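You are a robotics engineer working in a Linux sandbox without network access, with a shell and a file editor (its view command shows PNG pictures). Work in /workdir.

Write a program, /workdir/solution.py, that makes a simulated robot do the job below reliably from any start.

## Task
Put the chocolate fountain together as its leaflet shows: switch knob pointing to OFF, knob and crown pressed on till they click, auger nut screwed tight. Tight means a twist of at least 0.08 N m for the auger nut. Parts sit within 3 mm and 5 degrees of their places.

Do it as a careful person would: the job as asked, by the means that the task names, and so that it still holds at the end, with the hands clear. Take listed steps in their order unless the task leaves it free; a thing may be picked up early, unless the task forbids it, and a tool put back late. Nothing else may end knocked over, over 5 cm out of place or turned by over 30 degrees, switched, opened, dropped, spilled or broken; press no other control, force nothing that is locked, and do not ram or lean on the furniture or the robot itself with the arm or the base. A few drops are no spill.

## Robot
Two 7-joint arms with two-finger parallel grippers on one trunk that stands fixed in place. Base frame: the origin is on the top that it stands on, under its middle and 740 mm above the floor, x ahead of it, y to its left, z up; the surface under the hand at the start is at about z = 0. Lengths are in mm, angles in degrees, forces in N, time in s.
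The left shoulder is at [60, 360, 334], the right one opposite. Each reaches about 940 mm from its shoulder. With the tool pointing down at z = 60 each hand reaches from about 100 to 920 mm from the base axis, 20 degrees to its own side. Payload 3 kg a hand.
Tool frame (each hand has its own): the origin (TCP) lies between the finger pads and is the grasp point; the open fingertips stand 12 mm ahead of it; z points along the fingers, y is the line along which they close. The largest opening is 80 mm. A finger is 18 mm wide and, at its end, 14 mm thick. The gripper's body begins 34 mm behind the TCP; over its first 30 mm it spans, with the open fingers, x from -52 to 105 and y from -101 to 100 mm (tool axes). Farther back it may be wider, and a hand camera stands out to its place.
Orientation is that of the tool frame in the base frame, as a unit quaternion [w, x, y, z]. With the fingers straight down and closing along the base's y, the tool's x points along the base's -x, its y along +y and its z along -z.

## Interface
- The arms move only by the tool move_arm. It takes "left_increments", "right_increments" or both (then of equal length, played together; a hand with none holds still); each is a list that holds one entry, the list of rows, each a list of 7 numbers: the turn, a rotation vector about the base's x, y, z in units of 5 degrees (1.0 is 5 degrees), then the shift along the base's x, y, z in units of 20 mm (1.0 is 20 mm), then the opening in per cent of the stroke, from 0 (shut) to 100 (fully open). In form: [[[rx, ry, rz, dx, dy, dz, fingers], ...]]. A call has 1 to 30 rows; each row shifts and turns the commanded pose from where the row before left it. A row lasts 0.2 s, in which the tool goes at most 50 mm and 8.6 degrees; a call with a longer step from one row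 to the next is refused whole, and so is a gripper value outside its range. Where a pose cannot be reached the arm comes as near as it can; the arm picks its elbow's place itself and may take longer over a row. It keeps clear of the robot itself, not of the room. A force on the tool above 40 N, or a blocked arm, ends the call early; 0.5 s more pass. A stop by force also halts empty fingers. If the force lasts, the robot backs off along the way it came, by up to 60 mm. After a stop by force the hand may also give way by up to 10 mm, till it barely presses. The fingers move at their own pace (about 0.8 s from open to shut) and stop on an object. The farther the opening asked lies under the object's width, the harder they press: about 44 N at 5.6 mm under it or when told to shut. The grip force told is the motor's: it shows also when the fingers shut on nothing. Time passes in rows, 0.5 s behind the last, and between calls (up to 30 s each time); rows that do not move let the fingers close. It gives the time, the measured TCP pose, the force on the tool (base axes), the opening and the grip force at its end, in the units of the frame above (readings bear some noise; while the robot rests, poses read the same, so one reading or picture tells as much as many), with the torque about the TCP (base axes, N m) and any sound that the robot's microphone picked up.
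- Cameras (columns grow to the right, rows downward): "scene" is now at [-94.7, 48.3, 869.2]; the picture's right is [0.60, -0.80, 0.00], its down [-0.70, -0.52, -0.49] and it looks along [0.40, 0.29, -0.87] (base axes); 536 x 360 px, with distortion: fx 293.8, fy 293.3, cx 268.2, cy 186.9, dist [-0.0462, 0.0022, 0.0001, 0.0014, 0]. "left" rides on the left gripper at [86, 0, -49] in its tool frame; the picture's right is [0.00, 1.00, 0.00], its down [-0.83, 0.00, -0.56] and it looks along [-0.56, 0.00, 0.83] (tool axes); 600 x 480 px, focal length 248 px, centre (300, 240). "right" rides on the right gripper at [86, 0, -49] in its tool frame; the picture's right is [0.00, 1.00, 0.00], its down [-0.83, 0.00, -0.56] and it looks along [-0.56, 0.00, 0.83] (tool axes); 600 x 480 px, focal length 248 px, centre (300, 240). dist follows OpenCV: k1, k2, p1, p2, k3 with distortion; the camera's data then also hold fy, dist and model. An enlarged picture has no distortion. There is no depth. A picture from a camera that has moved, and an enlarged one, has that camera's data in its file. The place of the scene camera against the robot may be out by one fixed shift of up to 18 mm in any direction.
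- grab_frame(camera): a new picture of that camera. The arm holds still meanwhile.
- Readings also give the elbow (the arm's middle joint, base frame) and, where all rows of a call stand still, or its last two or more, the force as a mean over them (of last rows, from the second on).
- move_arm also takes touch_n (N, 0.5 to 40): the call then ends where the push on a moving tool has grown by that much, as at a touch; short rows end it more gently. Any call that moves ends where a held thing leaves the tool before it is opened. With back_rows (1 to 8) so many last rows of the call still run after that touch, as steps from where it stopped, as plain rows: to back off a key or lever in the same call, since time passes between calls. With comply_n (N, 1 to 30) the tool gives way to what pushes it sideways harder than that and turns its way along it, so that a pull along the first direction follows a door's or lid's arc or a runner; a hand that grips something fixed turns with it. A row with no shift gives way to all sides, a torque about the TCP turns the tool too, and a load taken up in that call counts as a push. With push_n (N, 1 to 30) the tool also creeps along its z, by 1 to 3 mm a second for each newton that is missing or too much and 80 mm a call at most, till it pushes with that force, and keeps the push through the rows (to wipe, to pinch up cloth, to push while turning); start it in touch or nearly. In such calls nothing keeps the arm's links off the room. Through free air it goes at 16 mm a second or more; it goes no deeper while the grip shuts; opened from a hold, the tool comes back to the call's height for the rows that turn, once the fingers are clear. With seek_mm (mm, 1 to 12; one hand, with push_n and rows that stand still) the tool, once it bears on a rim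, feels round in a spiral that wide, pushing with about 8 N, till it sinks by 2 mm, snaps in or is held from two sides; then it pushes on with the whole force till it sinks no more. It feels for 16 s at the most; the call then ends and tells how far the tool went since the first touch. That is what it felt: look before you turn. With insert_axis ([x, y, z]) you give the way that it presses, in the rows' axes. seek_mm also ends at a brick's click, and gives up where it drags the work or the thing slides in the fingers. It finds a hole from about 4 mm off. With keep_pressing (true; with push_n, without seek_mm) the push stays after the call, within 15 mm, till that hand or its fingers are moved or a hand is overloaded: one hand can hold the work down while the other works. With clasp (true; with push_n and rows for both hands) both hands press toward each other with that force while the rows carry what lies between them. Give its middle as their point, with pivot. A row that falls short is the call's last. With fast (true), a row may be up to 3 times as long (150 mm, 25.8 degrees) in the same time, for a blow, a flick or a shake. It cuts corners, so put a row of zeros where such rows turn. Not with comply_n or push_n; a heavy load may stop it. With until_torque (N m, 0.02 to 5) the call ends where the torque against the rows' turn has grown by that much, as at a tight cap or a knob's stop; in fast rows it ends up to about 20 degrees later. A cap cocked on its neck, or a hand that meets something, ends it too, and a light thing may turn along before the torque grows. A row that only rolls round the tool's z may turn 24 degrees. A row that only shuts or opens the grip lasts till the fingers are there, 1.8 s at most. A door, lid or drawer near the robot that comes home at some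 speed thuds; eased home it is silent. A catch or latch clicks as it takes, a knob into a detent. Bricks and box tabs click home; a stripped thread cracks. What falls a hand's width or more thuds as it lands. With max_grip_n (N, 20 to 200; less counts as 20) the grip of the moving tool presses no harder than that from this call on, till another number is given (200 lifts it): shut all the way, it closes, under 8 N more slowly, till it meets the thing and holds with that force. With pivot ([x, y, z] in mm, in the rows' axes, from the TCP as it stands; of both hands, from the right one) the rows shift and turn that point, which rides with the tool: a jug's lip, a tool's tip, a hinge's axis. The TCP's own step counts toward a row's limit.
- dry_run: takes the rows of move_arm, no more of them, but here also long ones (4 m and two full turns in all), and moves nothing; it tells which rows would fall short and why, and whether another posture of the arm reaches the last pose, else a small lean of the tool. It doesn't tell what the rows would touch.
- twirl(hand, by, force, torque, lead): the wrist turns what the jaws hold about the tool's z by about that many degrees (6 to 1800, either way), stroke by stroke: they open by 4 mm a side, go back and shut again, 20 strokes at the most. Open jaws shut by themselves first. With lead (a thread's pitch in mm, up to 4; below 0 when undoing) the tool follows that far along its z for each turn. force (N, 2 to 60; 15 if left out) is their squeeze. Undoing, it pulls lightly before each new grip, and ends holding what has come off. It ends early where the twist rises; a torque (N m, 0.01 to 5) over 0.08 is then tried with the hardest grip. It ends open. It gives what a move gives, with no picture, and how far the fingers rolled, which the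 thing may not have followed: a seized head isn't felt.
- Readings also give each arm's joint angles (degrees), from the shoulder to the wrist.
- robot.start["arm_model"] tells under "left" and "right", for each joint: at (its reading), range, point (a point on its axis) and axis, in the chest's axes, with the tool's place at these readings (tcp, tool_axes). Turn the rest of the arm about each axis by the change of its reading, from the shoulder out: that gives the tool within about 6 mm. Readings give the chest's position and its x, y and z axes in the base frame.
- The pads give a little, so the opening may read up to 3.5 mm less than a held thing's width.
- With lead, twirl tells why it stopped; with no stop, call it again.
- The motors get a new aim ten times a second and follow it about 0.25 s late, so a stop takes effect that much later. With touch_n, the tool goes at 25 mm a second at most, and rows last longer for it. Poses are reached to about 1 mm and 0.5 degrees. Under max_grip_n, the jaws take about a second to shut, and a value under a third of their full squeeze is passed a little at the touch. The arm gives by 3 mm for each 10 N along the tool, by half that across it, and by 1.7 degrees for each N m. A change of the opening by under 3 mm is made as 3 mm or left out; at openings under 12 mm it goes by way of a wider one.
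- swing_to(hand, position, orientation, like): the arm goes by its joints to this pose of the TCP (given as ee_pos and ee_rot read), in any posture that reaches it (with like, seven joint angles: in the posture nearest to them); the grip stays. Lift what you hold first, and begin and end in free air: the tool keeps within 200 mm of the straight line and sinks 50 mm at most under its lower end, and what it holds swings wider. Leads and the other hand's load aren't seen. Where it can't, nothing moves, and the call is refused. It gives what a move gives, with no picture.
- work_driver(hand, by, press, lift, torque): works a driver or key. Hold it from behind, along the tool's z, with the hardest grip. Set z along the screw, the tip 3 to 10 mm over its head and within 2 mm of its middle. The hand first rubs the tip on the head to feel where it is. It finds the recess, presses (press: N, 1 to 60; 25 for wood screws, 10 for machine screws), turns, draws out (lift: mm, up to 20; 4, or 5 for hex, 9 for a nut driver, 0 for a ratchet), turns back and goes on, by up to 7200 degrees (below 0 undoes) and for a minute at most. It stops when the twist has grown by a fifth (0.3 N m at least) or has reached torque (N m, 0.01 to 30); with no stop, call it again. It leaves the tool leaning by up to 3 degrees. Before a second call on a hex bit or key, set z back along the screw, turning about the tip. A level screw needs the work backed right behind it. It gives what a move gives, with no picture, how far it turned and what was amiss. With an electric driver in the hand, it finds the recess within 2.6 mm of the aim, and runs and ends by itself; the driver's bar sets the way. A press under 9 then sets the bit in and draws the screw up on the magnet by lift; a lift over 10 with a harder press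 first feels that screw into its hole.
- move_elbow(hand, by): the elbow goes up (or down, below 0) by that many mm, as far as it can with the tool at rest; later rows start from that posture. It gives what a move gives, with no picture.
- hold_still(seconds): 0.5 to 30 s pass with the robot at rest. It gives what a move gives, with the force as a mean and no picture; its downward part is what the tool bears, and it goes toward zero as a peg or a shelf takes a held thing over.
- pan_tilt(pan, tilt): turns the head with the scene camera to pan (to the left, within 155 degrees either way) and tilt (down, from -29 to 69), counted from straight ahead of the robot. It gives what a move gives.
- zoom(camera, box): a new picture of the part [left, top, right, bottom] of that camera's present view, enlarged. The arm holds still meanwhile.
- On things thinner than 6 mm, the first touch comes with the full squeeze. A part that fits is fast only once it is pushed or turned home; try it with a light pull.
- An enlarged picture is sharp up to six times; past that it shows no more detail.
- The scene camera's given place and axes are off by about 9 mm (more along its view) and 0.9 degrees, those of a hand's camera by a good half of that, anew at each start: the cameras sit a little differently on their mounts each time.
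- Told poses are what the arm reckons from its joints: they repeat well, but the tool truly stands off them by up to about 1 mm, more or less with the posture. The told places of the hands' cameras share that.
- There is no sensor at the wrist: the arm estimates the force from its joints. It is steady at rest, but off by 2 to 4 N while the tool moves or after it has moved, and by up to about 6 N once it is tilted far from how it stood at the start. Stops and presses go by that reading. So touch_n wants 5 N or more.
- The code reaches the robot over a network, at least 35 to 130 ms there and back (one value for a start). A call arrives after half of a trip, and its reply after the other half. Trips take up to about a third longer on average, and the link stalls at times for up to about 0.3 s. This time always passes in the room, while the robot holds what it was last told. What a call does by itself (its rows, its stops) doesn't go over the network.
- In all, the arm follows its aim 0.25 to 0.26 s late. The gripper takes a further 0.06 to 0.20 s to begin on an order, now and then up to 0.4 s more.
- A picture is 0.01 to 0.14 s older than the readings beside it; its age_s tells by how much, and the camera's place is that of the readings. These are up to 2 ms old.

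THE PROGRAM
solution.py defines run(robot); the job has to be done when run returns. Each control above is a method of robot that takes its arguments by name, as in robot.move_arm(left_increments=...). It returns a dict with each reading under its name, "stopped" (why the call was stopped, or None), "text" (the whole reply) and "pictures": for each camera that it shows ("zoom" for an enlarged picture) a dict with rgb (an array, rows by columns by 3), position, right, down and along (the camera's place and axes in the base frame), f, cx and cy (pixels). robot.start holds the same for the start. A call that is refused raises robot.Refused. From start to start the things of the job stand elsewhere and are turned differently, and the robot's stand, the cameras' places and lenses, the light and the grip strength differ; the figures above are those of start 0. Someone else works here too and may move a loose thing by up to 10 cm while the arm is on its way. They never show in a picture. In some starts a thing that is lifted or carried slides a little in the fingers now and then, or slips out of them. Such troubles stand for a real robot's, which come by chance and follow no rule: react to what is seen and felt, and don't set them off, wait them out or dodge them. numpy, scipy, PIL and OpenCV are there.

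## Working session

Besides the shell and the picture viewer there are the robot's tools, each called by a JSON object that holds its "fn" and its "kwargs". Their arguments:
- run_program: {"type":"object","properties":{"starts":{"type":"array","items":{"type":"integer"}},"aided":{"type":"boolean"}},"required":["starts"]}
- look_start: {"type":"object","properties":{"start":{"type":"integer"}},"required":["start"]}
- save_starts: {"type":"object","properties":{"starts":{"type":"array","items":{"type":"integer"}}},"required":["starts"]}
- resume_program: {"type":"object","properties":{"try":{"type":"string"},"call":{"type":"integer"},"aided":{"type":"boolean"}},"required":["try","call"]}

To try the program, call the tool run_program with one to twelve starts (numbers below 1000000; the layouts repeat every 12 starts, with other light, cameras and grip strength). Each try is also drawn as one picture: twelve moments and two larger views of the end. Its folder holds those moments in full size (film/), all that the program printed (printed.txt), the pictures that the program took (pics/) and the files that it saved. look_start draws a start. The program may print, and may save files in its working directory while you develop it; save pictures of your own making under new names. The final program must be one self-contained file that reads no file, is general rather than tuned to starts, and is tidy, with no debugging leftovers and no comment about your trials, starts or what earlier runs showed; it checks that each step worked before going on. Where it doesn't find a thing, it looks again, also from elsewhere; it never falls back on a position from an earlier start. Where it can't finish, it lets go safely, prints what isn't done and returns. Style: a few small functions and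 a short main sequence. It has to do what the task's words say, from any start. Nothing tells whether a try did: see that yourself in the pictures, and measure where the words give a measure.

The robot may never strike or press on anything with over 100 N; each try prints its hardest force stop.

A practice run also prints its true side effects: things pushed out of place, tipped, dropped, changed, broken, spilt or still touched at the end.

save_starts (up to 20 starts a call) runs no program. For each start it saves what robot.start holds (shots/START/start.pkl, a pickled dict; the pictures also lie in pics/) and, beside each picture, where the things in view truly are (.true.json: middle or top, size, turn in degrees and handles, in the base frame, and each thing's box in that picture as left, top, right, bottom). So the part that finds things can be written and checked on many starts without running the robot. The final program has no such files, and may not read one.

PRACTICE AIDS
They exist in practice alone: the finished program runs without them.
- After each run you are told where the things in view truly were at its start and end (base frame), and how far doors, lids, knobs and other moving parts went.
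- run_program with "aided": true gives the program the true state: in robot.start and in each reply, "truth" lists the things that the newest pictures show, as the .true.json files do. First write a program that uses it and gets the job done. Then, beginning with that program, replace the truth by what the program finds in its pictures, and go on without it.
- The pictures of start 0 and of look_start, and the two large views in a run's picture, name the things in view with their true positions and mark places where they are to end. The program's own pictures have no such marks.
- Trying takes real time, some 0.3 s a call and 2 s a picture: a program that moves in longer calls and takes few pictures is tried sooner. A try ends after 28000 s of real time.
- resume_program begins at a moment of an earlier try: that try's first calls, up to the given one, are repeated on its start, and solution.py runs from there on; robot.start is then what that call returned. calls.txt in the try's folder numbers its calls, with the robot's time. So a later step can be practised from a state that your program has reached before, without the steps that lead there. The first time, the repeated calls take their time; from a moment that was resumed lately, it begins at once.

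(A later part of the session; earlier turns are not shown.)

```bash
cd /workdir && cat src/4_*.py
```

```text
# ---------------------------------------------------------------- seeing

def camera_pose(picture):
    pose = shift(*picture['position'])
    pose[:3, :3] = Rotation.from_matrix(np.c_[picture['right'], picture['down'], picture['along']]).as_matrix()
    return pose


def sample(image, pixels, how=cv2.INTER_LINEAR):
    pixels = pixels.astype(np.float32)
    return np.concatenate([cv2.remap(image, block[..., 0], block[..., 1], how)
                           for block in np.array_split(pixels, len(pixels) // 30000 + 1)])


class View:
    """A picture of a hand camera, with the hand's pose and the picture's edges and tints."""

    def __init__(self, arm, picture):
        self.told = camera_pose(picture)
        self.camera, self.tool, self.gap = self.told @ arm.correction, self.told @ inv(arm.mount), arm.gap
        self.focal, self.centre = picture['f'], np.array([picture['cx'], picture['cy']]) - 0.5
        self.image = cv2.GaussianBlur(np.sqrt(picture['rgb'].astype(np.float32) * 255), (0, 0), 0.8)
        dx, dy = (cv2.Sobel(self.image, -1, *order) / 8 for order in ((1, 0), (0, 1)))
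        self.noise = np.sqrt(np.median((dx * dx + dy * dy).sum(2)))
        thin = cv2.Canny(np.int16(28 * dx), np.int16(28 * dy), 13 + 32 * self.noise, 16 + 48 * self.noise, L2gradient=True)
        across = np.arctan2(2 * (dx * dy).sum(2), (dx * dx - dy * dy).sum(2))
        self.distances = np.array([cv2.distanceTransform(np.uint8(thin * np.cos(across - angle) < 190), cv2.DIST_L2, 3)
                                   for angle in np.arange(12) * np.pi / 6])       # to the next edge of each direction
        tints = np.log(self.image + 1) @ np.float32([[2 / 3, 2, 1], [2 / 3, -2, 1], [2 / 3, 0, -2]])
        self.tints = tints - np.median(tints[:len(tints) // 2], (0, 1))            # lighter, redder, yellower

    def project(self, points):
        local = apply(inv(self.camera), points)
        return self.centre + self.focal * local[..., :2] / np.maximum(local[..., 2:], 1)

    def scale(self, points):
        """Pixels to the mm at these points."""
        return self.focal / norm(points - self.camera[:3, 3], axis=1).mean()

    def normals(self, points, tangents):
        along = self.project(points + 0.1 * tangents) - self.project(points)
        return along[..., ::-1] * [1, -1] / (norm(along, axis=-1, keepdims=True) + 1e-9)

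    def inside(self, pixels):
        return np.all((pixels > 4) & (pixels < np.array(self.image.shape[1::-1]) - 5), -1)

    def behind_hand(self, rays):
        x, y, z = np.moveaxis(apply(inv(self.tool), rays), -1, 0)
        x, y = np.abs(x), np.abs(y) - self.gap / 2
        return ((x < 11) & (y > -1) & (y < 16) & (z < 13.5) | (x < 13) & (y > 3) & (y < 29) & (z < -5)
                | (x < 25) & (z < -32)).any(-1)

    def outline(self, part, pose, edges, scene):
        """The points and tangents of these edges that the camera can see, in the part's frame."""
        eye = self.camera[:3, 3]
        points, tangents = map(np.concatenate, zip(*(edge((inv(pose) @ self.camera)[:3, 3]) for edge in edges)))
        placed = apply(pose, points)
        rays = placed[:, None] + np.geomspace(0.003, 0.9, 150)[:, None] * (eye - placed)[:, None]
        hidden = self.behind_hand(rays) | ~self.inside(self.project(placed))
        for other, other_pose in {**scene, part: pose}.items():
            x, y, z = np.moveaxis(apply(inv(other_pose), rays), 2, 0)
            grow = -0.3 if other is part else 0.3
            for at_x, at_y, low, high, out0, out1, in0, in1 in other.solids:
                radius, share = np.hypot(x - at_x, y - at_y), (z - low) / (high - low)
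                hidden |= ((z > low + 0.2) & (z < high - 0.2) & (radius < out0 + share * (out1 - out0) + grow)
                           & (radius > (in0 + share * (in1 - in0) - grow if in0 else -1))).any(1)
        return points[~hidden], tangents[~hidden]

    def near(self, poses, points, tangents, tolerance):
        """For each pose, what share of the outline has an edge along it within about so many pixels."""
        poses = np.float32(inv(self.camera) @ poses)[:, :3]
        x, y, z = np.moveaxis(poses @ np.float32(np.c_[points, np.ones(len(points))].T), 1, 0)
        u, v, w = np.moveaxis(poses[..., :3] @ np.float32(tangents.T), 1, 0)
        direction = np.rint(np.arctan2(v * z - y * w, u * z - x * w) * np.float32(12 / np.pi) + 6).astype(int) % 12
        column, row = (np.rint(middle + self.focal * side / np.maximum(z, 1)).astype(int).clip(0, size - 1)
                       for side, middle, size in zip((x, y), self.centre.tolist(), self.image.shape[1::-1]))
        return np.mean(1 / (1 + (self.distances[direction, row, column] / tolerance) ** 2), 1)

    def off_tint(self, spots, radius, z, *tint):
        """For each spot, how far the colours on a ring around it are from this tint."""
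        pixels = self.project(spots[:, None] + np.c_[*polar(radius, np.arange(0, 360, 30)), np.full(12, z)])
        return np.where(self.inside(pixels), norm((sample(self.tints, pixels) - tint) * [0.35, 1.2, 1.2], axis=2), 1)

    def snap(self, points, tangents, reach):
        """For each point of an outline: the strongest edge across it, its normal, and whether there is one."""
        pixels, normals = self.project(points), self.normals(points, tangents)
        steps = np.arange(-reach - 1, reach + 1.1, 0.5)
        profile = sample(self.image, pixels[:, None] + steps[:, None] * normals[:, None], cv2.INTER_CUBIC)
        slope = norm(profile[:, 2:] - profile[:, :-2], axis=2)
        peaks = np.where((slope[:, 1:-1] >= slope[:, :-2]) & (slope[:, 1:-1] >= slope[:, 2:]), slope[:, 1:-1], 0)
        best, each = (peaks * (1 - 0.5 * np.abs(steps[2:-2]) / reach)).argmax(1), np.arange(len(points))
        before, peak, after = (slope[each, best + k] for k in range(3))
        offset = steps[2:-2][best] + np.clip(0.25 * (before - after) / (before - 2 * peak + after - 1e-6), -0.5, 0.5)
        return pixels + offset[:, None] * normals, normals, peaks[each, best] > 0.8 + 2 * self.noise


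def look(arm, part=None, pose=None, margin=0.):
    """Take a picture: the whole view, or enlarged to the part's edges with a margin in mm."""
    if part is None:
        return View(arm, arm.robot.grab_frame(camera=arm.side)['pictures'][arm.side])
    lens = arm.robot.start['pictures'][arm.side]
    size = np.array(lens['rgb'].shape[1::-1]) / 2
    relative = inv(arm.pose @ arm.mount @ arm.correction) @ pose
    local = apply(relative, np.concatenate([edge(inv(relative)[:3, 3])[0] for edge in [*part.edges, *part.marks]]))
    local[:, 2] = np.maximum(local[:, 2], 10)
    low, high = ((size + lens['f'] * (local[:, :2] + side * margin) / local[:, 2:]).clip(0, 2 * size)
                 for side in (-1, 1))
    low, high = low.min(0), high.max(0)
    half = size * np.clip(((high - low) / size).max() / 2, 1 / 6, 1)
    middle = np.clip((low + high) / 2, half, 2 * size - half)
    box = np.r_[middle - half, middle + half].round().astype(int).tolist()
    return View(arm, arm.robot.zoom(camera=arm.side, box=box)['pictures']['zoom'])


def search(view, part, pose, edges, ranges, scene, pivot=np.eye(4)):
    """Coarse-to-fine search within these ranges (shifts and turns at the pivot): the best pose and its score."""
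    def moved(steps):
        return pose @ pivot @ nudges(steps * ranges) @ inv(pivot)

    points, tangents = view.outline(part, pose, edges, scene)
    if len(points) < 8:
        return pose, -1.
    points, tangents = (values[::len(values) // 200 + 1] for values in (points, tangents))
    placed, rng = apply(pose, points), np.random.default_rng(0)
    slopes = np.sum((view.project(apply(moved(np.eye(6) / 100), points)) - view.project(placed)) * 100
                    * view.normals(placed, tangents @ pose[:3, :3].T), 2)
    stiffness = slopes @ slopes.T / len(points)
    count = 20 * 2 ** np.count_nonzero(ranges)
    steps = rng.uniform(-1, 1, (4 * count, 1, 6)) * rng.uniform(0, 1, (4 * count, 1, 1)) ** 0.4
    for survivors, tolerance in zip((160, 80, 40, 20, 10, 5, 1), np.geomspace(1.5 + np.trace(stiffness) ** 0.5 / 12, 1.5, 7)):
        scores = view.near(moved(steps.reshape(-1, 6)), points, tangents, tolerance).reshape(steps.shape[:2])
        scores -= 0.02 * ((steps * np.sign(ranges)) ** 2).sum(2)
        best = np.argsort(-scores.max(1))[:survivors]
        parents = steps[best, scores[best].argmax(1)]
        spread = inv(stiffness / (0.6 * tolerance) ** 2 + 12 * np.eye(6))
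        steps = rng.multivariate_normal(np.zeros(6), spread, (len(best), 2 * count // len(best) + 1))
        steps = (parents[:, None] + steps - steps[:, :1] * (np.arange(steps.shape[1]) == 0)[:, None]).clip(-1.3, 1.3)
    return moved(parents[0]), scores.max()


def adjust(view, part, pose, edges, leeway, scene, pivot=np.eye(4)):
    """Least-squares fit of a pose to the picture's edges; also tells what share of the outline lies on them.

    The leeway tells how far each shift and turn at the pivot may plausibly go.
    """
    def moved(values):
        return pose @ pivot @ nudges(values * leeway) @ inv(pivot)

    def misfits(values):
        return np.where(seen, ((view.project(apply(moved(values), points)) - pixels) * normals).sum(1) / unit, 9)

    values = np.zeros(6)
    for reach in (4, 2.5):
        now = moved(values)
        points, tangents = view.outline(part, now, edges, scene)
        if len(points) < 8:
            return pose, 0.
        unit = max(1, 0.2 * view.scale(apply(now, points)))
        pixels, normals, seen = view.snap(apply(now, points), tangents @ now[:3, :3].T, reach * unit)
        values = least_squares(lambda v: np.r_[misfits(v), v], values, loss='cauchy', f_scale=reach / 3).x
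    return moved(values), np.mean(1 / (1 + (misfits(values) / 1.5) ** 4))


def fit(view, part, pose, ranges, leeway, scene, pivot=np.eye(4)):
    """Where the part is in this view, within these ranges of `pose`; the last range is for its own turn."""
    edges = [*part.edges, *part.marks] if 0 < ranges[5] < 10 else part.edges
    pose = search(view, part, pose, [*edges, *part.rough], [*ranges[:5], ranges[5] * (0 < ranges[5] < 10)], scene, pivot)[0]
    pose, share = adjust(view, part, pose, edges, [*leeway[:5], 0], scene, pivot)
    if part.marks and ranges[5]:
        span = min(ranges[5], 30)
        pose = max((search(view, part, pose @ turn(z=angle), part.marks, [0, 0, 0, 0, 0, span], scene)
                    for angle in range(span - ranges[5], ranges[5], 2 * span)), key=lambda found: found[1])[0]
        pose, share = adjust(view, part, pose, [*part.edges, *part.marks], [*leeway[:5], 3], scene, pivot)
    return pose, share


def any_way_up(views, part, point, scene):
    """The pose of a part that lies about this point, however it is turned, and what share of its outline shows."""
    middle, reach = shift(z=part.height / 2), 8 + 0.3 * part.size
    found = []
    for tilt, count in (0, 1), (40, 6), (90, 10), (140, 6), (180, 1):
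        for heading in np.arange(count) * 360 / count:
            pose = shift(*point) @ turn(z=heading) @ turn(y=tilt) @ inv(middle)
            pose = search(views[0], part, pose, [*part.edges, *part.rough], [reach] * 3 + [25, 25, 0], scene, middle)[0]
            shares = []
            for view in views:
                pose, share = fit(view, part, pose, [4, 4, 4, 6, 6, 0], [2] * 5, scene, middle)
                shares.append(share)
            found.append((pose, np.mean(shares)))
    pose, share = max(found, key=lambda each: each[1])
    return fit(views[-1], part, pose, [2, 2, 2, 2, 2, 180], [1] * 5, scene, middle)[0], share


def scan(views, part, spots):
    """How much each spot looks like the part standing there, in each view."""
    scores = np.zeros((len(views), len(spots)))
    for view, score in zip(views, scores):
        eye = view.camera[:3, 3]
        penalty = np.median(view.off_tint(spots, *part.skin), 1) if part.skin else np.zeros(len(spots))
        likely = penalty < 0.3
        if likely.any():
            away = (eye - spots[likely])[:, :2]
            poses = nudges(np.c_[spots[likely], 0 * away, np.degrees(np.arctan2(away[:, 1], away[:, 0]))])
            typical = shift(eye[0] + 60, eye[1] + 60, spots[0, 2]) @ turn(z=225)
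            points, tangents = view.outline(part, typical, [*part.edges, *part.rough], {})
            some = np.linspace(0, len(points) - 1, 70).round().astype(int)
            score[likely] = view.near(poses, points[some], tangents[some], 2.2) - penalty[likely]
    return scores
```

```bash
cd /workdir && cat src/5_*.py
```

```text
# ---------------------------------------------------------------- finding the parts

PARKING = {'left': shift(200, 780, 350) @ pointing_down(60), 'right': shift(400, -260, 400) @ pointing_down(0)}
LOOKOUTS = [shift(325, y, 325) @ pointing_down(0, -20) for y in (270, 480, 720)]
SLIDE = [5, 1.5, 7, 4, 14, 8], [2, 1, 2, 1, 3]      # how far a part may slide in the fingers: range and leeway
SPOTS = np.array(list(product(np.arange(-20, 490, 4.), np.arange(50, 1000, 4.), [0.])))


class Cell:
    """The robot, where the parts are known to be, and which of them are mounted."""

    def __init__(self, robot):
        self.robot, self.rng = robot, np.random.default_rng(0)
        self.left, self.right = Arm(robot, 'left'), Arm(robot, 'right')
        self.where, self.mounted, self.views, self.before = {}, [BASE, SHAFT], [], []

    def room(self, ignore=()):
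        """For each of the SPOTS, how far it is from the known parts."""
        return np.min([np.full(len(SPOTS), np.inf)]
                      + [norm(SPOTS[:, :2] - apply(pose, np.array([[x, y, 0]]))[:, :2], axis=1) - outer
                         for part, pose in self.where.items() if part not in ignore
                         for x, y, _, _, outer, *_ in part.solids], 0)

    def seat(self, part):
        """Where a part belongs; the auger is keyed to the base's drive, which stands through the basin."""
        place = self.where[part.onto][:3, 3] + [0, 0, part.seat[2] - part.onto.seat[2]]
        return shift(*place) @ turn(z=yaw_of(self.where[BASE if part is AUGER else part.onto]))

    def threaded(self, part):
        """Whether a loose part is somewhere on the way down to its seat."""
        return part.onto is not None and norm((self.where[part] - self.seat(part))[:2, 3]) < 15

    def scene(self, arm):
        """Everything that may hide an edge from this arm's camera."""
        return {**self.where, arm.part: arm.pose @ arm.held} if arm.part else self.where


def park(cell, arm):
    reach(cell, arm, [[PARKING[arm.side]]])


def overlook(cell, arm, point, heading):
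    """Bring the hand to a point or above it, as upright as it can, heading that far from straight outward."""
    outward = shift(*point) @ turn(z=np.degrees(np.arctan2(*(point - arm.points[0])[1::-1])))
    ways = list(product((0, 40, 80, 130), (0, 12, 24, 36, 48), (0, -30, 30, -60, 60)))
    reach(cell, arm, [[outward @ shift(z=z) @ turn(y=lean) @ pointing_down(heading + angle)] for z, lean, angle in ways],
          bias=np.abs(ways) @ [2, 3, 2])


def locate(cell, part, z=0.):
    """Find a standing part in the survey pictures; None if they do not show it."""
    spots = SPOTS[cell.room() > 0.6 * part.radius] + [0, 0, z]
    scores = scan(cell.views, part, spots)
    merit = [0.3, 0.7] @ np.sort(scores, 0)[-2:]
    best = merit.argmax()
    if merit[best] < 0.45:
        return None
    return fit(cell.views[scores[:, best].argmax()], part, shift(*spots[best]), [4, 4, 0, 0, 0, 180],
               [2, 2, 0, 0, 0], cell.where)[0]


def survey(cell, spread=0.):
    """Look over the table and note what stands on it; `spread` varies the places to look from."""
    arm, views = cell.left, {}
    for index in (0, 1, 2) if arm.pose[1, 3] < 480 else (2, 1, 0):
        aside = shift(*spread * cell.rng.uniform([0, -70, 0], [60, 70, 70]))
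        reach(cell, arm, [[aside @ LOOKOUTS[index] @ turn(z=spread * cell.rng.uniform(-25, 25))]])
        views[index] = look(arm)
    known, cell.where, cell.views = cell.where, {}, [views[index] for index in range(3)]
    shown = BASIN if BASIN in cell.mounted else BASE
    pose = locate(cell, shown, shown.seat[2])
    if pose is None or shown in known and norm((pose - known[shown])[:2, 3]) < 15:
        cell.where = {part: known[part] for part in cell.mounted if part in known}
    elif shown is BASE:
        cell.where = {part: pose @ shift(*part.seat) for part in cell.mounted}
    else:
        cell.where = {part: shift(*(pose - known[BASIN])[:2, 3]) @ known[part] for part in cell.mounted}
    for part in (BASIN, LARGE, MEDIUM, SMALL, TOWER, STAND, CROWN, NUT, KNOB):
        if part not in cell.mounted and (pose := locate(cell, part)) is not None:
            cell.where[part] = pose
    if AUGER not in cell.mounted and STAND in cell.where:
        cell.where[AUGER] = cell.where[STAND] @ shift(z=12)


def newcomers(cell, part):
    """The places where the survey shows the most change since the step began."""
    points = np.concatenate([SPOTS + [0, 0, z] for z in range(12, 230, 8)])
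    votes = []
    for old, new in zip(cell.before, cell.views):
        change = norm((new.tints - old.tints) * [0.35, 1.2, 1.2], axis=2).clip(0, 0.25)
        change = cv2.GaussianBlur(cv2.erode(change, np.ones((3, 3))), (0, 0), 0.35 * part.size)
        pixels = new.project(points)
        votes.append(sample(change, pixels[:, None])[:, 0] * new.inside(pixels))
    merit = [0.1, 0.6, 0.3] @ np.sort(votes, 0) * (1 - points[:, 2] / 600)
    for _ in range(4):
        best = points[merit.argmax()]
        yield best
        merit[norm(points - best, axis=1) < 1.5 * part.size + 25] = 0


def rummage(cell, arm, part):
    """Look closely wherever something has changed, for a part that may lie any way up."""
    cell.where.pop(part, None)
    for point in newcomers(cell, part):
        middle, views = shift(z=part.height / 2), []
        try:
            for heading in -90, 90:
                overlook(cell, arm, point + [0, 0, 50 + part.size], heading)
                views.append(look(arm, part, shift(*point) @ inv(middle), part.size))
        except OutOfReach:
            continue
        pose, share = any_way_up(views, part, point, cell.where)
        if share > 0.65:
            cell.where[part] = pose
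            return


def find(cell, arm, part):
    """Survey the table for a part; after a mishap, or if it does not show, search on."""
    arm.fingers(80)
    survey(cell)
    if cell.before:
        rummage(cell, arm, part)
    elif part in cell.where:
        cell.before = cell.views
    for _ in range(2):
        if part not in cell.where:
            survey(cell, 1)
    if part not in cell.where:
        raise Stuck(f'the {part.name} is not to be seen')


def examine(cell, arm, part, ranges, leeway=(2, 2, 1, 0, 0)):
    """Measure a part's pose in an enlarged picture."""
    view = look(arm, part, cell.where[part], max(ranges[:3]) + 2)
    pose, share = fit(view, part, cell.where[part], ranges, leeway, cell.scene(arm))
    if share < 0.6:
        raise Stuck(f'the {part.name} is not where it was expected')
    cell.where[part] = pose
    return view


def calibrate(cell, arm):
    """Find how the camera truly sits on the hand: seen from all sides, the base must come out at one place."""
    start, sightings = cell.where[BASE][:3, 3].copy(), []
    for height, heading in (110, -90), (110, 90), (230, 90), (230, -90):
        overlook(cell, arm, start + [0, 0, height], heading)
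        view = examine(cell, arm, BASE, [25, 25, 20, 0, 0, 15], (9, 9, 9, 0, 0))
        sightings.append((view.told, inv(view.camera) @ cell.where[BASE]))

    def scatter(values):
        places = [(told @ nudges(values[:6]) @ local)[:3, 3] - [*values[6:], 0] for told, local in sightings]
        return np.r_[np.ravel(places), values[:3] / 60, values[3:6] / 3]

    result = least_squares(scatter, [0] * 6 + [*start[:2]])
    if np.abs(result.fun).max() > 2:
        raise Stuck('the base moved while the camera was being calibrated')
    arm.correction = nudges(result.x[:6])
    mean = np.mean([told @ arm.correction @ local for told, local in sightings], 0)
    cell.where[BASE] = shift(*result.x[6:]) @ turn(z=yaw_of(mean))


# ---------------------------------------------------------------- handling

def approach(part, tool):
    """The tool with its fingertips well above the part, and at this grip."""
    return [shift(z=part.height - part.grip_z + 37) @ tool, tool]


def lowest(cell, part, held):
    """The tool's pose with the part on its seat, or as near to it as the auger's tip lets the palm come."""
    tool = cell.seat(part) @ inv(held)
    if AUGER in cell.mounted:
        tool[2, 3] = max(tool[2, 3], cell.where[AUGER][2, 3] + AUGER.height + 2 - PALM)
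    return tool


def feeds(cell, part, held):
    """For each way that the part fits: the tool drawn aside to see the seat, above the seat, and on it."""
    chains = []
    for angle in np.arange(0, 360, part.period or 30):
        above = shift(z=part.travel + 12) @ cell.seat(part) @ turn(z=angle) @ inv(held)
        aside = shift(*-(part.radius + 12) * (part is not BASIN) * above[:2, 0], 25) @ above
        chains.append([aside, above, shift(z=3) @ lowest(cell, part, held @ turn(z=-angle))])
    return chains


def beneath(cell, part):
    return [other for other in cell.mounted if other.seat[:2] == part.seat[:2]]


def ring(part, lean):
    """Grips from all round a part, in its frame, with the hand leaning that far from its axis."""
    z = part.grip_z - max(0, abs(lean) - 55) / 10
    return [shift(z=z) @ pointing_down(heading, -lean) @ shift(z=-min(abs(lean), 55) / 11)
            for heading in range(0, 360, 60 if part is BASIN else 6 if abs(lean) > 40 else 15)]


def mounting_grips(cell, arm, part):
    """The grips by which the arm can mount a part, and what each costs."""
    holds, costs = [], []
    for lean in (lean for lean in (0, 8, 19, 31) if lean <= part.lean):
        grips = ring(part, lean)
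        groups = [feeds(cell, part, inv(grip)) for grip in (grips if part.period else grips[:1])]
        holds += grips
        costs += [*np.full(len(grips), 1.5 * lean) + 2 * least_costs(cell, arm, groups, [part, *beneath(cell, part)])]
    return np.array(holds)[np.isfinite(costs)], np.array(costs)[np.isfinite(costs)]


def any_grips(cell, part):
    """The grips by which a part may be moved, whichever way up it lies, and what each costs."""
    tilt = tilt_of(cell.where[part])
    leans = (0, 8, 19, 31, 41, 48, 55) if tilt < 45 else tilt + np.array([-28, -22, -15, -8, 0, 15, 30, 45])
    grips = [(grip, 1.5 * lean) for lean in leans if lean <= 8 or part is not BASIN for grip in ring(part, lean)]
    return tuple(map(np.array, zip(*grips)))


def hover(cell, arm, part, holds, costs):
    """Bring the open hand over a part and, if it stands, look closely; returns the grip that the hand is set for."""
    arm.fingers(part.width + 12)
    z = cell.where[part][2, 3]
    for turned in (15,) if part is BASE else (180, 15) if part.period else (0,):
        grip = holds[reach(cell, arm, [approach(part, cell.where[part] @ grip) for grip in holds], [part], costs)]
        if tilt_of(cell.where[part]) > 1:
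            break
        examine(cell, arm, part, [10, 10, 0, 0, 0, turned])
        cell.where[part][2, 3] = z
    return grip


def grasp(cell, arm, part, holds, costs):
    """Grip a part in the best of these ways."""
    grip = hover(cell, arm, part, holds, costs)
    above, tool = approach(part, cell.where[part] @ grip)
    arm.move(above)
    if arm.move(tool, speed=25, touch_n=7)['stopped']:
        raise Stuck(f'the fingers met something beside the {part.name}')
    arm.fingers(0)
    if abs(arm.gap - part.width + 1) > 3.5:
        raise Stuck(f'the fingers did not close on the {part.name}')
    arm.part, arm.held = part, inv(grip)


def pick(cell, arm, part, holds, costs):
    """Grip a part and lift it free."""
    grasp(cell, arm, part, holds, costs)
    above = approach(part, arm.aim)[0]
    if cell.threaded(part):
        above[2, 3] = arm.aim[2, 3] + part.seat[2] + part.travel + 20 - cell.where[part][2, 3]
    del cell.where[part]
    arm.move(above, above, speed=40)


def check_hold(arm):
    """Measure how the part sits in the fingers."""
    part = arm.part
    view = look(arm, part, arm.pose @ arm.held, 8)
    pose, share = fit(view, part, view.tool @ arm.held, *SLIDE, {}, inv(arm.held))
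    if share < 0.66:
        raise Stuck(f'the {part.name} is not in the fingers as it was gripped')
    arm.held = inv(view.tool) @ pose


def release(cell, arm):
    """Open the fingers and draw them up."""
    part, arm.part = arm.part, None
    cell.where[part] = arm.pose @ arm.held
    arm.fingers(part.width + 12)
    arm.move(approach(part, arm.aim)[0], speed=50)


def free_spots(cell, part):
    """A few bare places on the table with room for the part and the hand, the handiest first."""
    bare = np.min([view.off_tint(SPOTS, part.radius + 12, 0, 0, 0, 0).max(1) for view in cell.views], 0) < 0.3
    room = np.min([cell.room(), LEAFLETS[0] - 50 - SPOTS[:, 0], SPOTS[:, 1] - NEIGHBOUR[0] - 100], 0) - part.radius
    reach_out = norm(SPOTS[:, :2] - cell.left.points[0, :2], axis=1)
    merit = np.minimum(room, 50) - 0.1 * np.abs(reach_out - 420)
    spots, left = [], bare & (room > 12) & (reach_out > 300)
    while left.any() and len(spots) < 5:
        spots.append(SPOTS[left][merit[left].argmax()])
        left &= norm(SPOTS - spots[-1], axis=1) > 45
    return spots


def resting(part, pose):
    """This pose, raised or lowered till the part touches the table."""
    rims = [(x + dx, y + dy, z) for x, y, low, high, *radii in part.solids for z, radius in zip((low, high), radii)
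            for dx, dy in zip(*polar(radius, np.arange(0, 360, 30)))]
    return shift(z=-apply(pose, np.array(rims))[:, 2].min()) @ pose


def set_down(cell, arm):
    """Stand the held part where the hand can take it again for mounting, as upright as the hand can get it."""
    part = arm.part
    places = [shift(*spot) @ turn(z=angle) for spot in free_spots(cell, part) for angle in range(0, 360, 30)]
    costs = np.arange(len(places)) // 12 * 10.
    if part is KNOB:
        holds = mounting_grips(cell, arm, part)[0]
        costs += np.minimum(200, least_costs(cell, arm, [[[place @ grip] for grip in holds] for place in places], [part]))
    lean = tilt_of(turn(x=180) @ arm.held)
    axis = np.cross(inv(arm.held)[:3, 2], [0, 0, -1])
    tilts = np.unique([0, *np.maximum(0, lean - np.array([75, 63, 58, 54, 48, 40]))])
    poses = [resting(part, place @ turn(*tilt * axis / (norm(axis) + 1e-9))) for tilt in tilts for place in places]
    chains = [approach(part, shift(z=3) @ pose @ inv(arm.held)) for pose in poses]
    index = reach(cell, arm, chains, bias=np.add.outer(20 * tilts, costs).ravel())
    arm.move(shift(z=7) @ chains[index][1], speed=40)
    arm.move(shift(z=-5) @ chains[index][1], speed=8, touch_n=6)
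    release(cell, arm)
    cell.where[part] = places[index % len(places)]


def fetch(cell, arm, part):
    """Get a part into the hand; one that cannot be gripped fit for mounting is first moved to a better place."""
    ways = mounting_grips(cell, arm, part)
    for _ in range(2):
        try:
            return pick(cell, arm, part, *ways)
        except OutOfReach:
            pick(cell, arm, part, *any_grips(cell, part))
            set_down(cell, arm)
    pick(cell, arm, part, *ways)


def make_room(cell, arm):
    """Slide the base outward if it stands too near the arm for an upright hand."""
    start = cell.where[BASE][:3, 3]
    reach_out = norm(SPOTS[:, :2] - arm.points[0, :2], axis=1)
    if norm(start[:2] - arm.points[0, :2]) > 315:
        return
    crowding = 5 * np.maximum(0, 335 - reach_out) + 3 * np.maximum(0, 95 - cell.room([BASE, SHAFT]))
    slide = shift(*SPOTS[np.argmin(norm(SPOTS - start, axis=1) + crowding)] - start)
    holds, costs = any_grips(cell, BASE)
    costs += least_costs(cell, arm, [[[slide @ tool]] for tool in cell.where[BASE] @ holds], [BASE])
    grasp(cell, arm, BASE, holds, costs)
    arm.move(slide @ arm.aim, speed=25)
    release(cell, arm)
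    calibrate(cell, arm)


# ---------------------------------------------------------------- mounting

def feed(cell, arm):
    """Line the held part up with its seat and lower it there, till it is free no more."""
    part = arm.part
    check_hold(arm)
    index = reach(cell, arm, feeds(cell, part, arm.held), beneath(cell, part))
    if part is not BASIN:       # which hides its seat
        examine(cell, arm, part.onto, [6, 6, 0, 0, 0, 15 * (part.onto is BASIN)])
    arm.move(*[feeds(cell, part, arm.held)[index][1]] * 2, speed=60)
    check_hold(arm)
    if part is NUT and (tilt_of(turn(x=180) @ arm.held) > 3 or norm(arm.held[:2, 3]) > 2.5):
        raise Stuck('the auger nut is askew in the fingers')
    _, above, goal = feeds(cell, part, arm.held)[index]
    arm.move(*[shift(z=-9) @ above] * 2, speed=30)
    arm.move(shift(z=part.snug - 2) @ goal, speed=14, touch_n=12)
    if arm.pose[2, 3] > goal[2, 3] + part.snug:
        arm.move(above, speed=30)
        raise Stuck(f'the {part.name} does not go on')


def press(arm):
    """Push the held part down till it clicks."""
    start, rest, heard = arm.aim, arm.force[2], None
    while not heard and arm.force[2] - rest < 33 and arm.aim[2, 3] > start[2, 3] - 20:
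        heard = arm.move(shift(z=-1.2) @ arm.aim, speed=6).get('heard')
    arm.move(shift(z=max(0, arm.force[2] - rest) / 3.3) @ arm.aim, speed=10)
    if not heard:
        raise Stuck(f'the {arm.part.name} did not click')


def screw(arm):
    """Turn the held nut down till it is tight."""
    arm.move(shift(z=-5) @ arm.aim, speed=4, touch_n=5)
    for _ in range(6):
        reply = arm.read(arm.robot.twirl(hand=arm.side, by=1800, force=20, torque=0.13, lead=1))
        arm.aim = arm.pose
        if 'twist' in (reply['stopped'] or ''):
            return


def tap(cell, arm, part):
    """Free a tier that has jammed on the tower by a touch on the high side of its skirt."""
    high = np.degrees(np.arctan2(*-cell.where[part][1::-1, 2]))
    rise = cell.where[part][2, 3] - part.seat[2] + 0.8 * part.radius * np.sin(np.radians(tilt_of(cell.where[part])))
    ways = list(product(range(-60, 61, 20), (15, 30, 45), (0, 90, 180, 270)))
    ends = [shift(*cell.seat(part)[:3, 3]) @ turn(z=high + angle) @ shift(0.8 * part.radius, 0, 10) @ turn(y=lean)
            @ pointing_down(heading) @ shift(z=-15) for angle, lean, heading in ways]
    arm.fingers(0)
    index = reach(cell, arm, [[shift(z=rise + 20) @ end, end] for end in ends], [part], np.abs(ways) @ [2, 0, 0])
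    start = arm.aim
    arm.move(ends[index], speed=15, touch_n=7)
    arm.move(start, speed=40)
    arm.fingers(80)
    overlook(cell, arm, cell.seat(part)[:3, 3] * [1, 1, 0] + [0, 0, 225], 90)


def seated(cell, arm, part):
    """See whether the part sits on its seat."""
    seat = cell.seat(part)
    cell.where[part] = shift(*seat[:3, 3]) @ turn(z=yaw_of(cell.where[part]))
    examine(cell, arm, part, [4, 4, 25, 12, 12, 0] if part in TIERS else [3, 3, 6, 0, 0, 10], (2, 2, 3, 1, 1))
    offset, spin = difference(seat, cell.where[part])
    return norm(offset) < 2.7 and tilt_of(cell.where[part]) < 3 and (part is not KNOB or abs(spin[2]) < 4)


def verify(cell, arm, part):
    """Note the part as mounted once it is seen on its seat."""
    taps = 3 * (part in TIERS)
    while not seated(cell, arm, part):
        if not taps:
            raise Stuck(f'the {part.name} does not sit right')
        tap(cell, arm, part)
        taps -= 1
    cell.where[part] = shift(*cell.where[part][:2, 3], part.seat[2]) @ turn(z=yaw_of(cell.where[part]))
    cell.mounted.append(part)


def install(cell, arm, part):
    if arm.part:
        set_down(cell, arm)
    find(cell, arm, part)
    if part is BASIN and cell.where[part][2, 3] < 3:
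        hover(cell, arm, BASE, *any_grips(cell, BASE))
    fetch(cell, arm, part)
    feed(cell, arm)
    if part in (KNOB, CROWN):
        press(arm)
    if part is NUT:
        screw(arm)
    release(cell, arm)
    verify(cell, arm, part)


def prepare(cell, arm, part):
    find(cell, arm, part)
    calibrate(cell, arm)
    make_room(cell, arm)
    cell.where[SHAFT] = cell.where[BASE] @ shift(*SHAFT.seat)


def persist(cell, step, part):
    """Do a step; after a mishap, get the hand clear and try again."""
    arm, cell.before = cell.left, []
    for tries_left in reversed(range(5)):
        try:
            return step(cell, arm, part)
        except Stuck as trouble:
            print(f'Trouble: {trouble}.')
            if not tries_left:
                raise
        if not arm.part:
            arm.fingers(min(80, part.width + 12))
        arm.move(shift(z=30) @ arm.aim, speed=50)


def run(robot):
    cell = Cell(robot)
    try:
        park(cell, cell.right)
        persist(cell, prepare, BASE)
        for part in STEPS:
            persist(cell, install, part)
    except Stuck:
        print('Not done:', ', '.join(part.name for part in STEPS if part not in cell.mounted))
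    park(cell, cell.left)
```

```bash
cd /workdir && cat dev/build.sh dev/dbg.py dev/x7.py dev/x10.py dev/log.sh
```

```text
#!/bin/bash
# dev/build.sh [extra dev files...] : concatenates the sources (and dev files) into solution.py
cd /workdir
cat src/[0-9]*.py "$@" > solution.py
cat src/[0-9]*.py > dev/prog.py
python3 -m pyflakes solution.py 2>/dev/null; python3 -c "import ast;ast.parse(open('solution.py').read())"; wc -l solution.py


# ================================================================ development hooks
import pickle, time, traceback, os
np.set_printoptions(precision=2, suppress=True, linewidth=190)


class Rec:
    """Counts calls, remembers truth and picture metadata."""

    quiet = False

    def __init__(s, robot, n=0):
        s.real, s.n, s.start, s.Refused, s.T, s.meta, s.last, s.t = robot, n, robot.start, robot.Refused, {}, [], robot.start, 0
        s.note(robot.start)

    def note(s, rep):
        t = rep.get('truth') or []
        for thing in (t['things'] if isinstance(t, dict) else t):
            s.T[thing['name']] = thing
        s.t = rep.get('t', s.t)

    def __getattr__(s, name):
        def call(**kw):
            try:
                rep = getattr(s.real, name)(**kw)
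            except s.Refused as e:
                if not s.quiet: print(f'[{s.n}] {name} REFUSED {e}', np.round(kw.get('position', [])), np.round(kw.get('like', [])))
                raise
            s.n += 1
            s.note(rep)
            if name == 'dry_run' and 'short' in rep['text']:
                print(rep['text'][:400])
            if 'left_ee_pos' in rep:
                s.last = rep
            if rep.get('pictures'):
                s.meta.append(dict(n=s.n, side=kw.get('camera'), key=list(rep['pictures'])[0], truth=rep.get('truth'),
                                   gap={k: s.last[k + '_finger_gap'] for k in ('left', 'right')}))
            extra = {k: v for k, v in rep.items() if k not in s.start and k not in ('truth', 'pictures', 'taken')
                     and not any(w in k for w in ('mean force', 'joints allow', 'of its own', 'times', 'stops so far'))}
            if name != 'dry_run' and (rep.get('stopped') or extra or name == 'twirl'):
                extra = {k: v for k, v in extra.items() if not k.startswith('stopped')}
                print(f'[{s.n}] t={s.t} {name} stopped={str(rep.get("stopped")).replace("the force on the tool changed by as much as was asked", "TOUCH").split("; the commanded")[0]} z={rep.get("left_ee_pos")} F={rep.get("left_wrist_force")} gap={rep.get("left_finger_gap")} {extra}')
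            return rep
        return call


def true_pose(rec, part):
    t = rec.T[{'base': 'fountain base', 'basin': 'steel basin'}.get(part.name, part.name)]
    x, y, z = t['centre']
    if part is BASE:
        return shift(x, y) @ turn(z=t['yaw'] - 90) @ shift(-27.5)
    return shift(x, y, t['foot_top_z'][0]) @ turn(z=t['yaw'] - 90) @ shift(9. * (part is TOWER))


REC = None
_fit = fit
FITS = []


def fit(view, part, pose, ranges, leeway, scene, pivot=np.eye(4)):
    t0 = time.time()
    out, share = _fit(view, part, pose, ranges, leeway, scene, pivot)
    if QUIET: return out, share
    d, r = difference(pose, out)
    FITS.append(dict(k=len(REC.meta) - 1, part=part.name, pose=pose, out=out, ranges=ranges, leeway=leeway, pivot=pivot,
                     scene={p.name: v for p, v in scene.items()}, camera=view.camera, tool=view.tool, share=share))
    if view.focal > 249 or pivot[2, 2] < 0:
        inhand = pivot[2, 2] < 0
        h = inv(view.tool) @ out
        print(f'[{REC.n}] t={REC.t} fit#{len(FITS) - 1} {part.name}{" HELD" if inhand else ""} at {out[:3, 3]} yaw {yaw_of(out):.1f} tilt {tilt_of(out):.1f} '
              f'moved {d} {r} share {share:.2f} ({time.time() - t0:.1f}s)')
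    return out, share


_reach = reach


_route = route
GOAL = [None]
ALL_REACH = False


def route(cell, arm, goal):
    GOAL[0] = goal
    way = _route(cell, arm, goal)
    if way is None:
        print('   no route to', goal.round())
    return way


def reach(cell, arm, options, ignore=(), bias=0.):
    t0 = time.time()
    i = _reach(cell, arm, options, ignore, bias)
    d, r = difference(arm.aim, arm.pose)
    if len(options[0]) > 1 or ALL_REACH:
        print(f'[{REC.n}] t={REC.t} reach {arm.pose[:3, 3].round()} lean {180 - tilt_of(arm.pose):.0f} q {arm.joints.round()} plan-q {(GOAL[0] - arm.joints).round()} err {norm(d):.1f}/{norm(r):.1f} ({time.time() - t0:.1f}s)')
    return i


BY_NAME = {p.name: p for p in list(globals().values()) if isinstance(p, Part)}


def checkpoint(cell, tag):
    arms = {a.side: {k: (v.name if isinstance(v, Part) else v) for k, v in vars(a).items() if k != 'robot'} for a in (cell.left, cell.right)}
    start = {k: v for k, v in REC.start.items() if k != 'truth'}
    state = dict(arms=arms, where={p.name: v for p, v in cell.where.items()}, mounted=[p.name for p in cell.mounted],
                 views=[{k: (x.astype(np.float16) if getattr(x, 'ndim', 0) == 3 else x) for k, x in vars(v).items() if k not in ('distances', 'image')} | dict(image=np.zeros((480, 600), bool)) for v in cell.views], start=start, T=REC.T, n=REC.n)
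    pickle.dump(state, open(f'ck_{tag}.pkl', 'wb'))
    print(f'=== checkpoint {tag} after call {REC.n} t={REC.t}')


def begin(robot, path=None):
    global REC
    REC = Rec(robot)
    if path is None:
        return Cell(REC)
    state = pickle.load(open(path, 'rb'))
    REC.start, REC.T, REC.n = state['start'], state['T'], state['n']
    cell = Cell(REC)
    for a in (cell.left, cell.right):
        vars(a).update(state['arms'][a.side])
        a.part = BY_NAME.get(a.part)
    cell.where = {BY_NAME[k]: v for k, v in state['where'].items()}
    cell.mounted = [BY_NAME[k] for k in state['mounted']]
    for v in state['views']:
        view = View.__new__(View)
        vars(view).update({k: (x.astype(np.float32) if getattr(x, 'ndim', 0) == 3 else x) for k, x in v.items()})
        cell.views.append(view)
    return cell


def finish(cell):
    print('t', REC.t, 'calls', REC.n)
    pickle.dump(dict(meta=REC.meta, fits=FITS, searches=SEARCHES, mount={a.side: a.mount for a in (cell.left, cell.right)},
                     cal={a.side: a.correction for a in (cell.left, cell.right)}), open('meta.pkl', 'wb'))


def tell(part):
    t = REC.T.get({'base': 'fountain base', 'basin': 'steel basin'}.get(part.name, part.name))
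    if t: print('TRUE', part.name, t['centre'], t['foot_top_z'], 'yaw', t['yaw'], 'tilt', t['tilt'])


_feed = feed
CKS = True


def feed(cell, arm):
    if CKS: checkpoint(cell, arm.part.name.replace(' ', '_') + '_held')
    _feed(cell, arm)
    print('   fed', arm.part.name, (arm.pose @ arm.held - cell.seat(arm.part))[:3, 3], arm.force)
    if CKS and arm.part in (CROWN, NUT): checkpoint(cell, arm.part.name.replace(' ', '_') + '_fed')


_verify = verify


def verify(cell, arm, part):
    try:
        _verify(cell, arm, part)
    finally:
        tell(part)
    checkpoint(cell, part.name.replace(' ', '_') + '_done')


_find = find


def find(cell, arm, wanted):
    try:
        _find(cell, arm, wanted)
    finally:
        tell(wanted)
        print('   survey:', {p.name: cell.where[p][:2, 3].round().astype(int).tolist() for p in (BASE, wanted) if p in cell.where}, 'missing', [p.name for p in STEPS if p not in cell.where])


QUIET = False
_any, _new = any_way_up, newcomers
SEARCHES = []


def any_way_up(views, part, point, scene):
    global QUIET
    t0, QUIET = time.time(), True
    pose, share = _any(views, part, point, scene)
    QUIET = False
    SEARCHES.append(dict(kind='close', k=len(REC.meta) - len(views), n=len(views), part=part.name, point=point, scene={p.name: v for p, v in scene.items()}, out=pose, share=share))
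    print(f'[{REC.n}] t={REC.t} any_way_up {part.name} from {point} middle {(pose @ shift(z=part.height / 2))[:3, 3]} axis {pose[:3, 2]} tilt {tilt_of(pose):.0f} share {share:.2f} ({time.time() - t0:.0f}s)')
    tell(part)
    return pose, share


def newcomers(cell, part):
    SEARCHES.append(dict(kind='wide', k=len(REC.meta) - 3, before=[v.k for v in cell.before], now=[v.k for v in cell.views], part=part.name, scene={p.name: v for p, v in cell.where.items()}))
    tell(part)
    return _new(cell, part)


_look = look


def look(*a):
    view = _look(*a)
    view.k = len(REC.meta) - 1
    return view


_run, _Cell = run, Cell


def run(robot):
    global Cell
    cell = begin(robot)
    Cell = lambda robot: cell
    try:
        _run(robot)
    except Exception:
        traceback.print_exc()
    finish(cell)
    open('log.txt', 'w').write(''.join(LOG))
    sys.stdout.write(''.join(l for l in LOG if l.startswith(('Trouble', 'Not done', 't ')))[-600:])


import sys
LOG = []


def print(*a):
    LOG.append(' '.join(map(str, a)) + '\n')


# practice only: lets go of the load at a random point of a carry, to exercise the recovery
_move, DROPPED = Arm.move, set()


def move(self, *path, speed=120., **options):
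    if not hasattr(self, 'dice'):
        self.dice = np.random.default_rng(int(REC.start['pictures']['left']['rgb'].sum()))
        self.first = FIRST[self.dice.integers(len(FIRST))]
    part = self.part
    if part in STEPS[self.first:] and part.name in WHICH and speed == 240 and part not in DROPPED:
        relay = abs(180 - tilt_of(self.pose)) > part.lean + 3
        if not relay or self.dice.uniform() < 0.5:
            DROPPED.add(part)
            rows = self.rows(path, speed)
            k = int(self.dice.integers(1, min(27, len(rows) - 1)))
            rows = rows[:k] + [r[:6] + [(part.width + 10) / 0.8] for r in rows[k:k + 3]]
            reply = self.read(self.robot.move_arm(left_increments=[rows]))
            print(f'INJECTED drop of {part.name} at row {k}: part near {(self.pose @ self.held)[:3, 3].round()} heard {reply.get("heard")}')
            self.aim, self.part, self.opening = self.pose, None, part.width + 10
            raise Stuck(f'the {part.name} slipped out of the fingers')
    return _move(self, *path, speed=speed, **options)


Arm.move = move
FIRST = [0, 0, 2, 3, 4, 7]
WHICH = [p.name for p in STEPS]
#!/bin/bash
# compact view of a run's prints
d=$(ls -d /workdir/runs/$1* | head -1)
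cat $d/log.txt $d/printed.txt 2>/dev/null | grep -v "^left\|^right\|^chest\|^head" | grep -v "${2:-reach \[\|=== check}" | cut -c1-200
```

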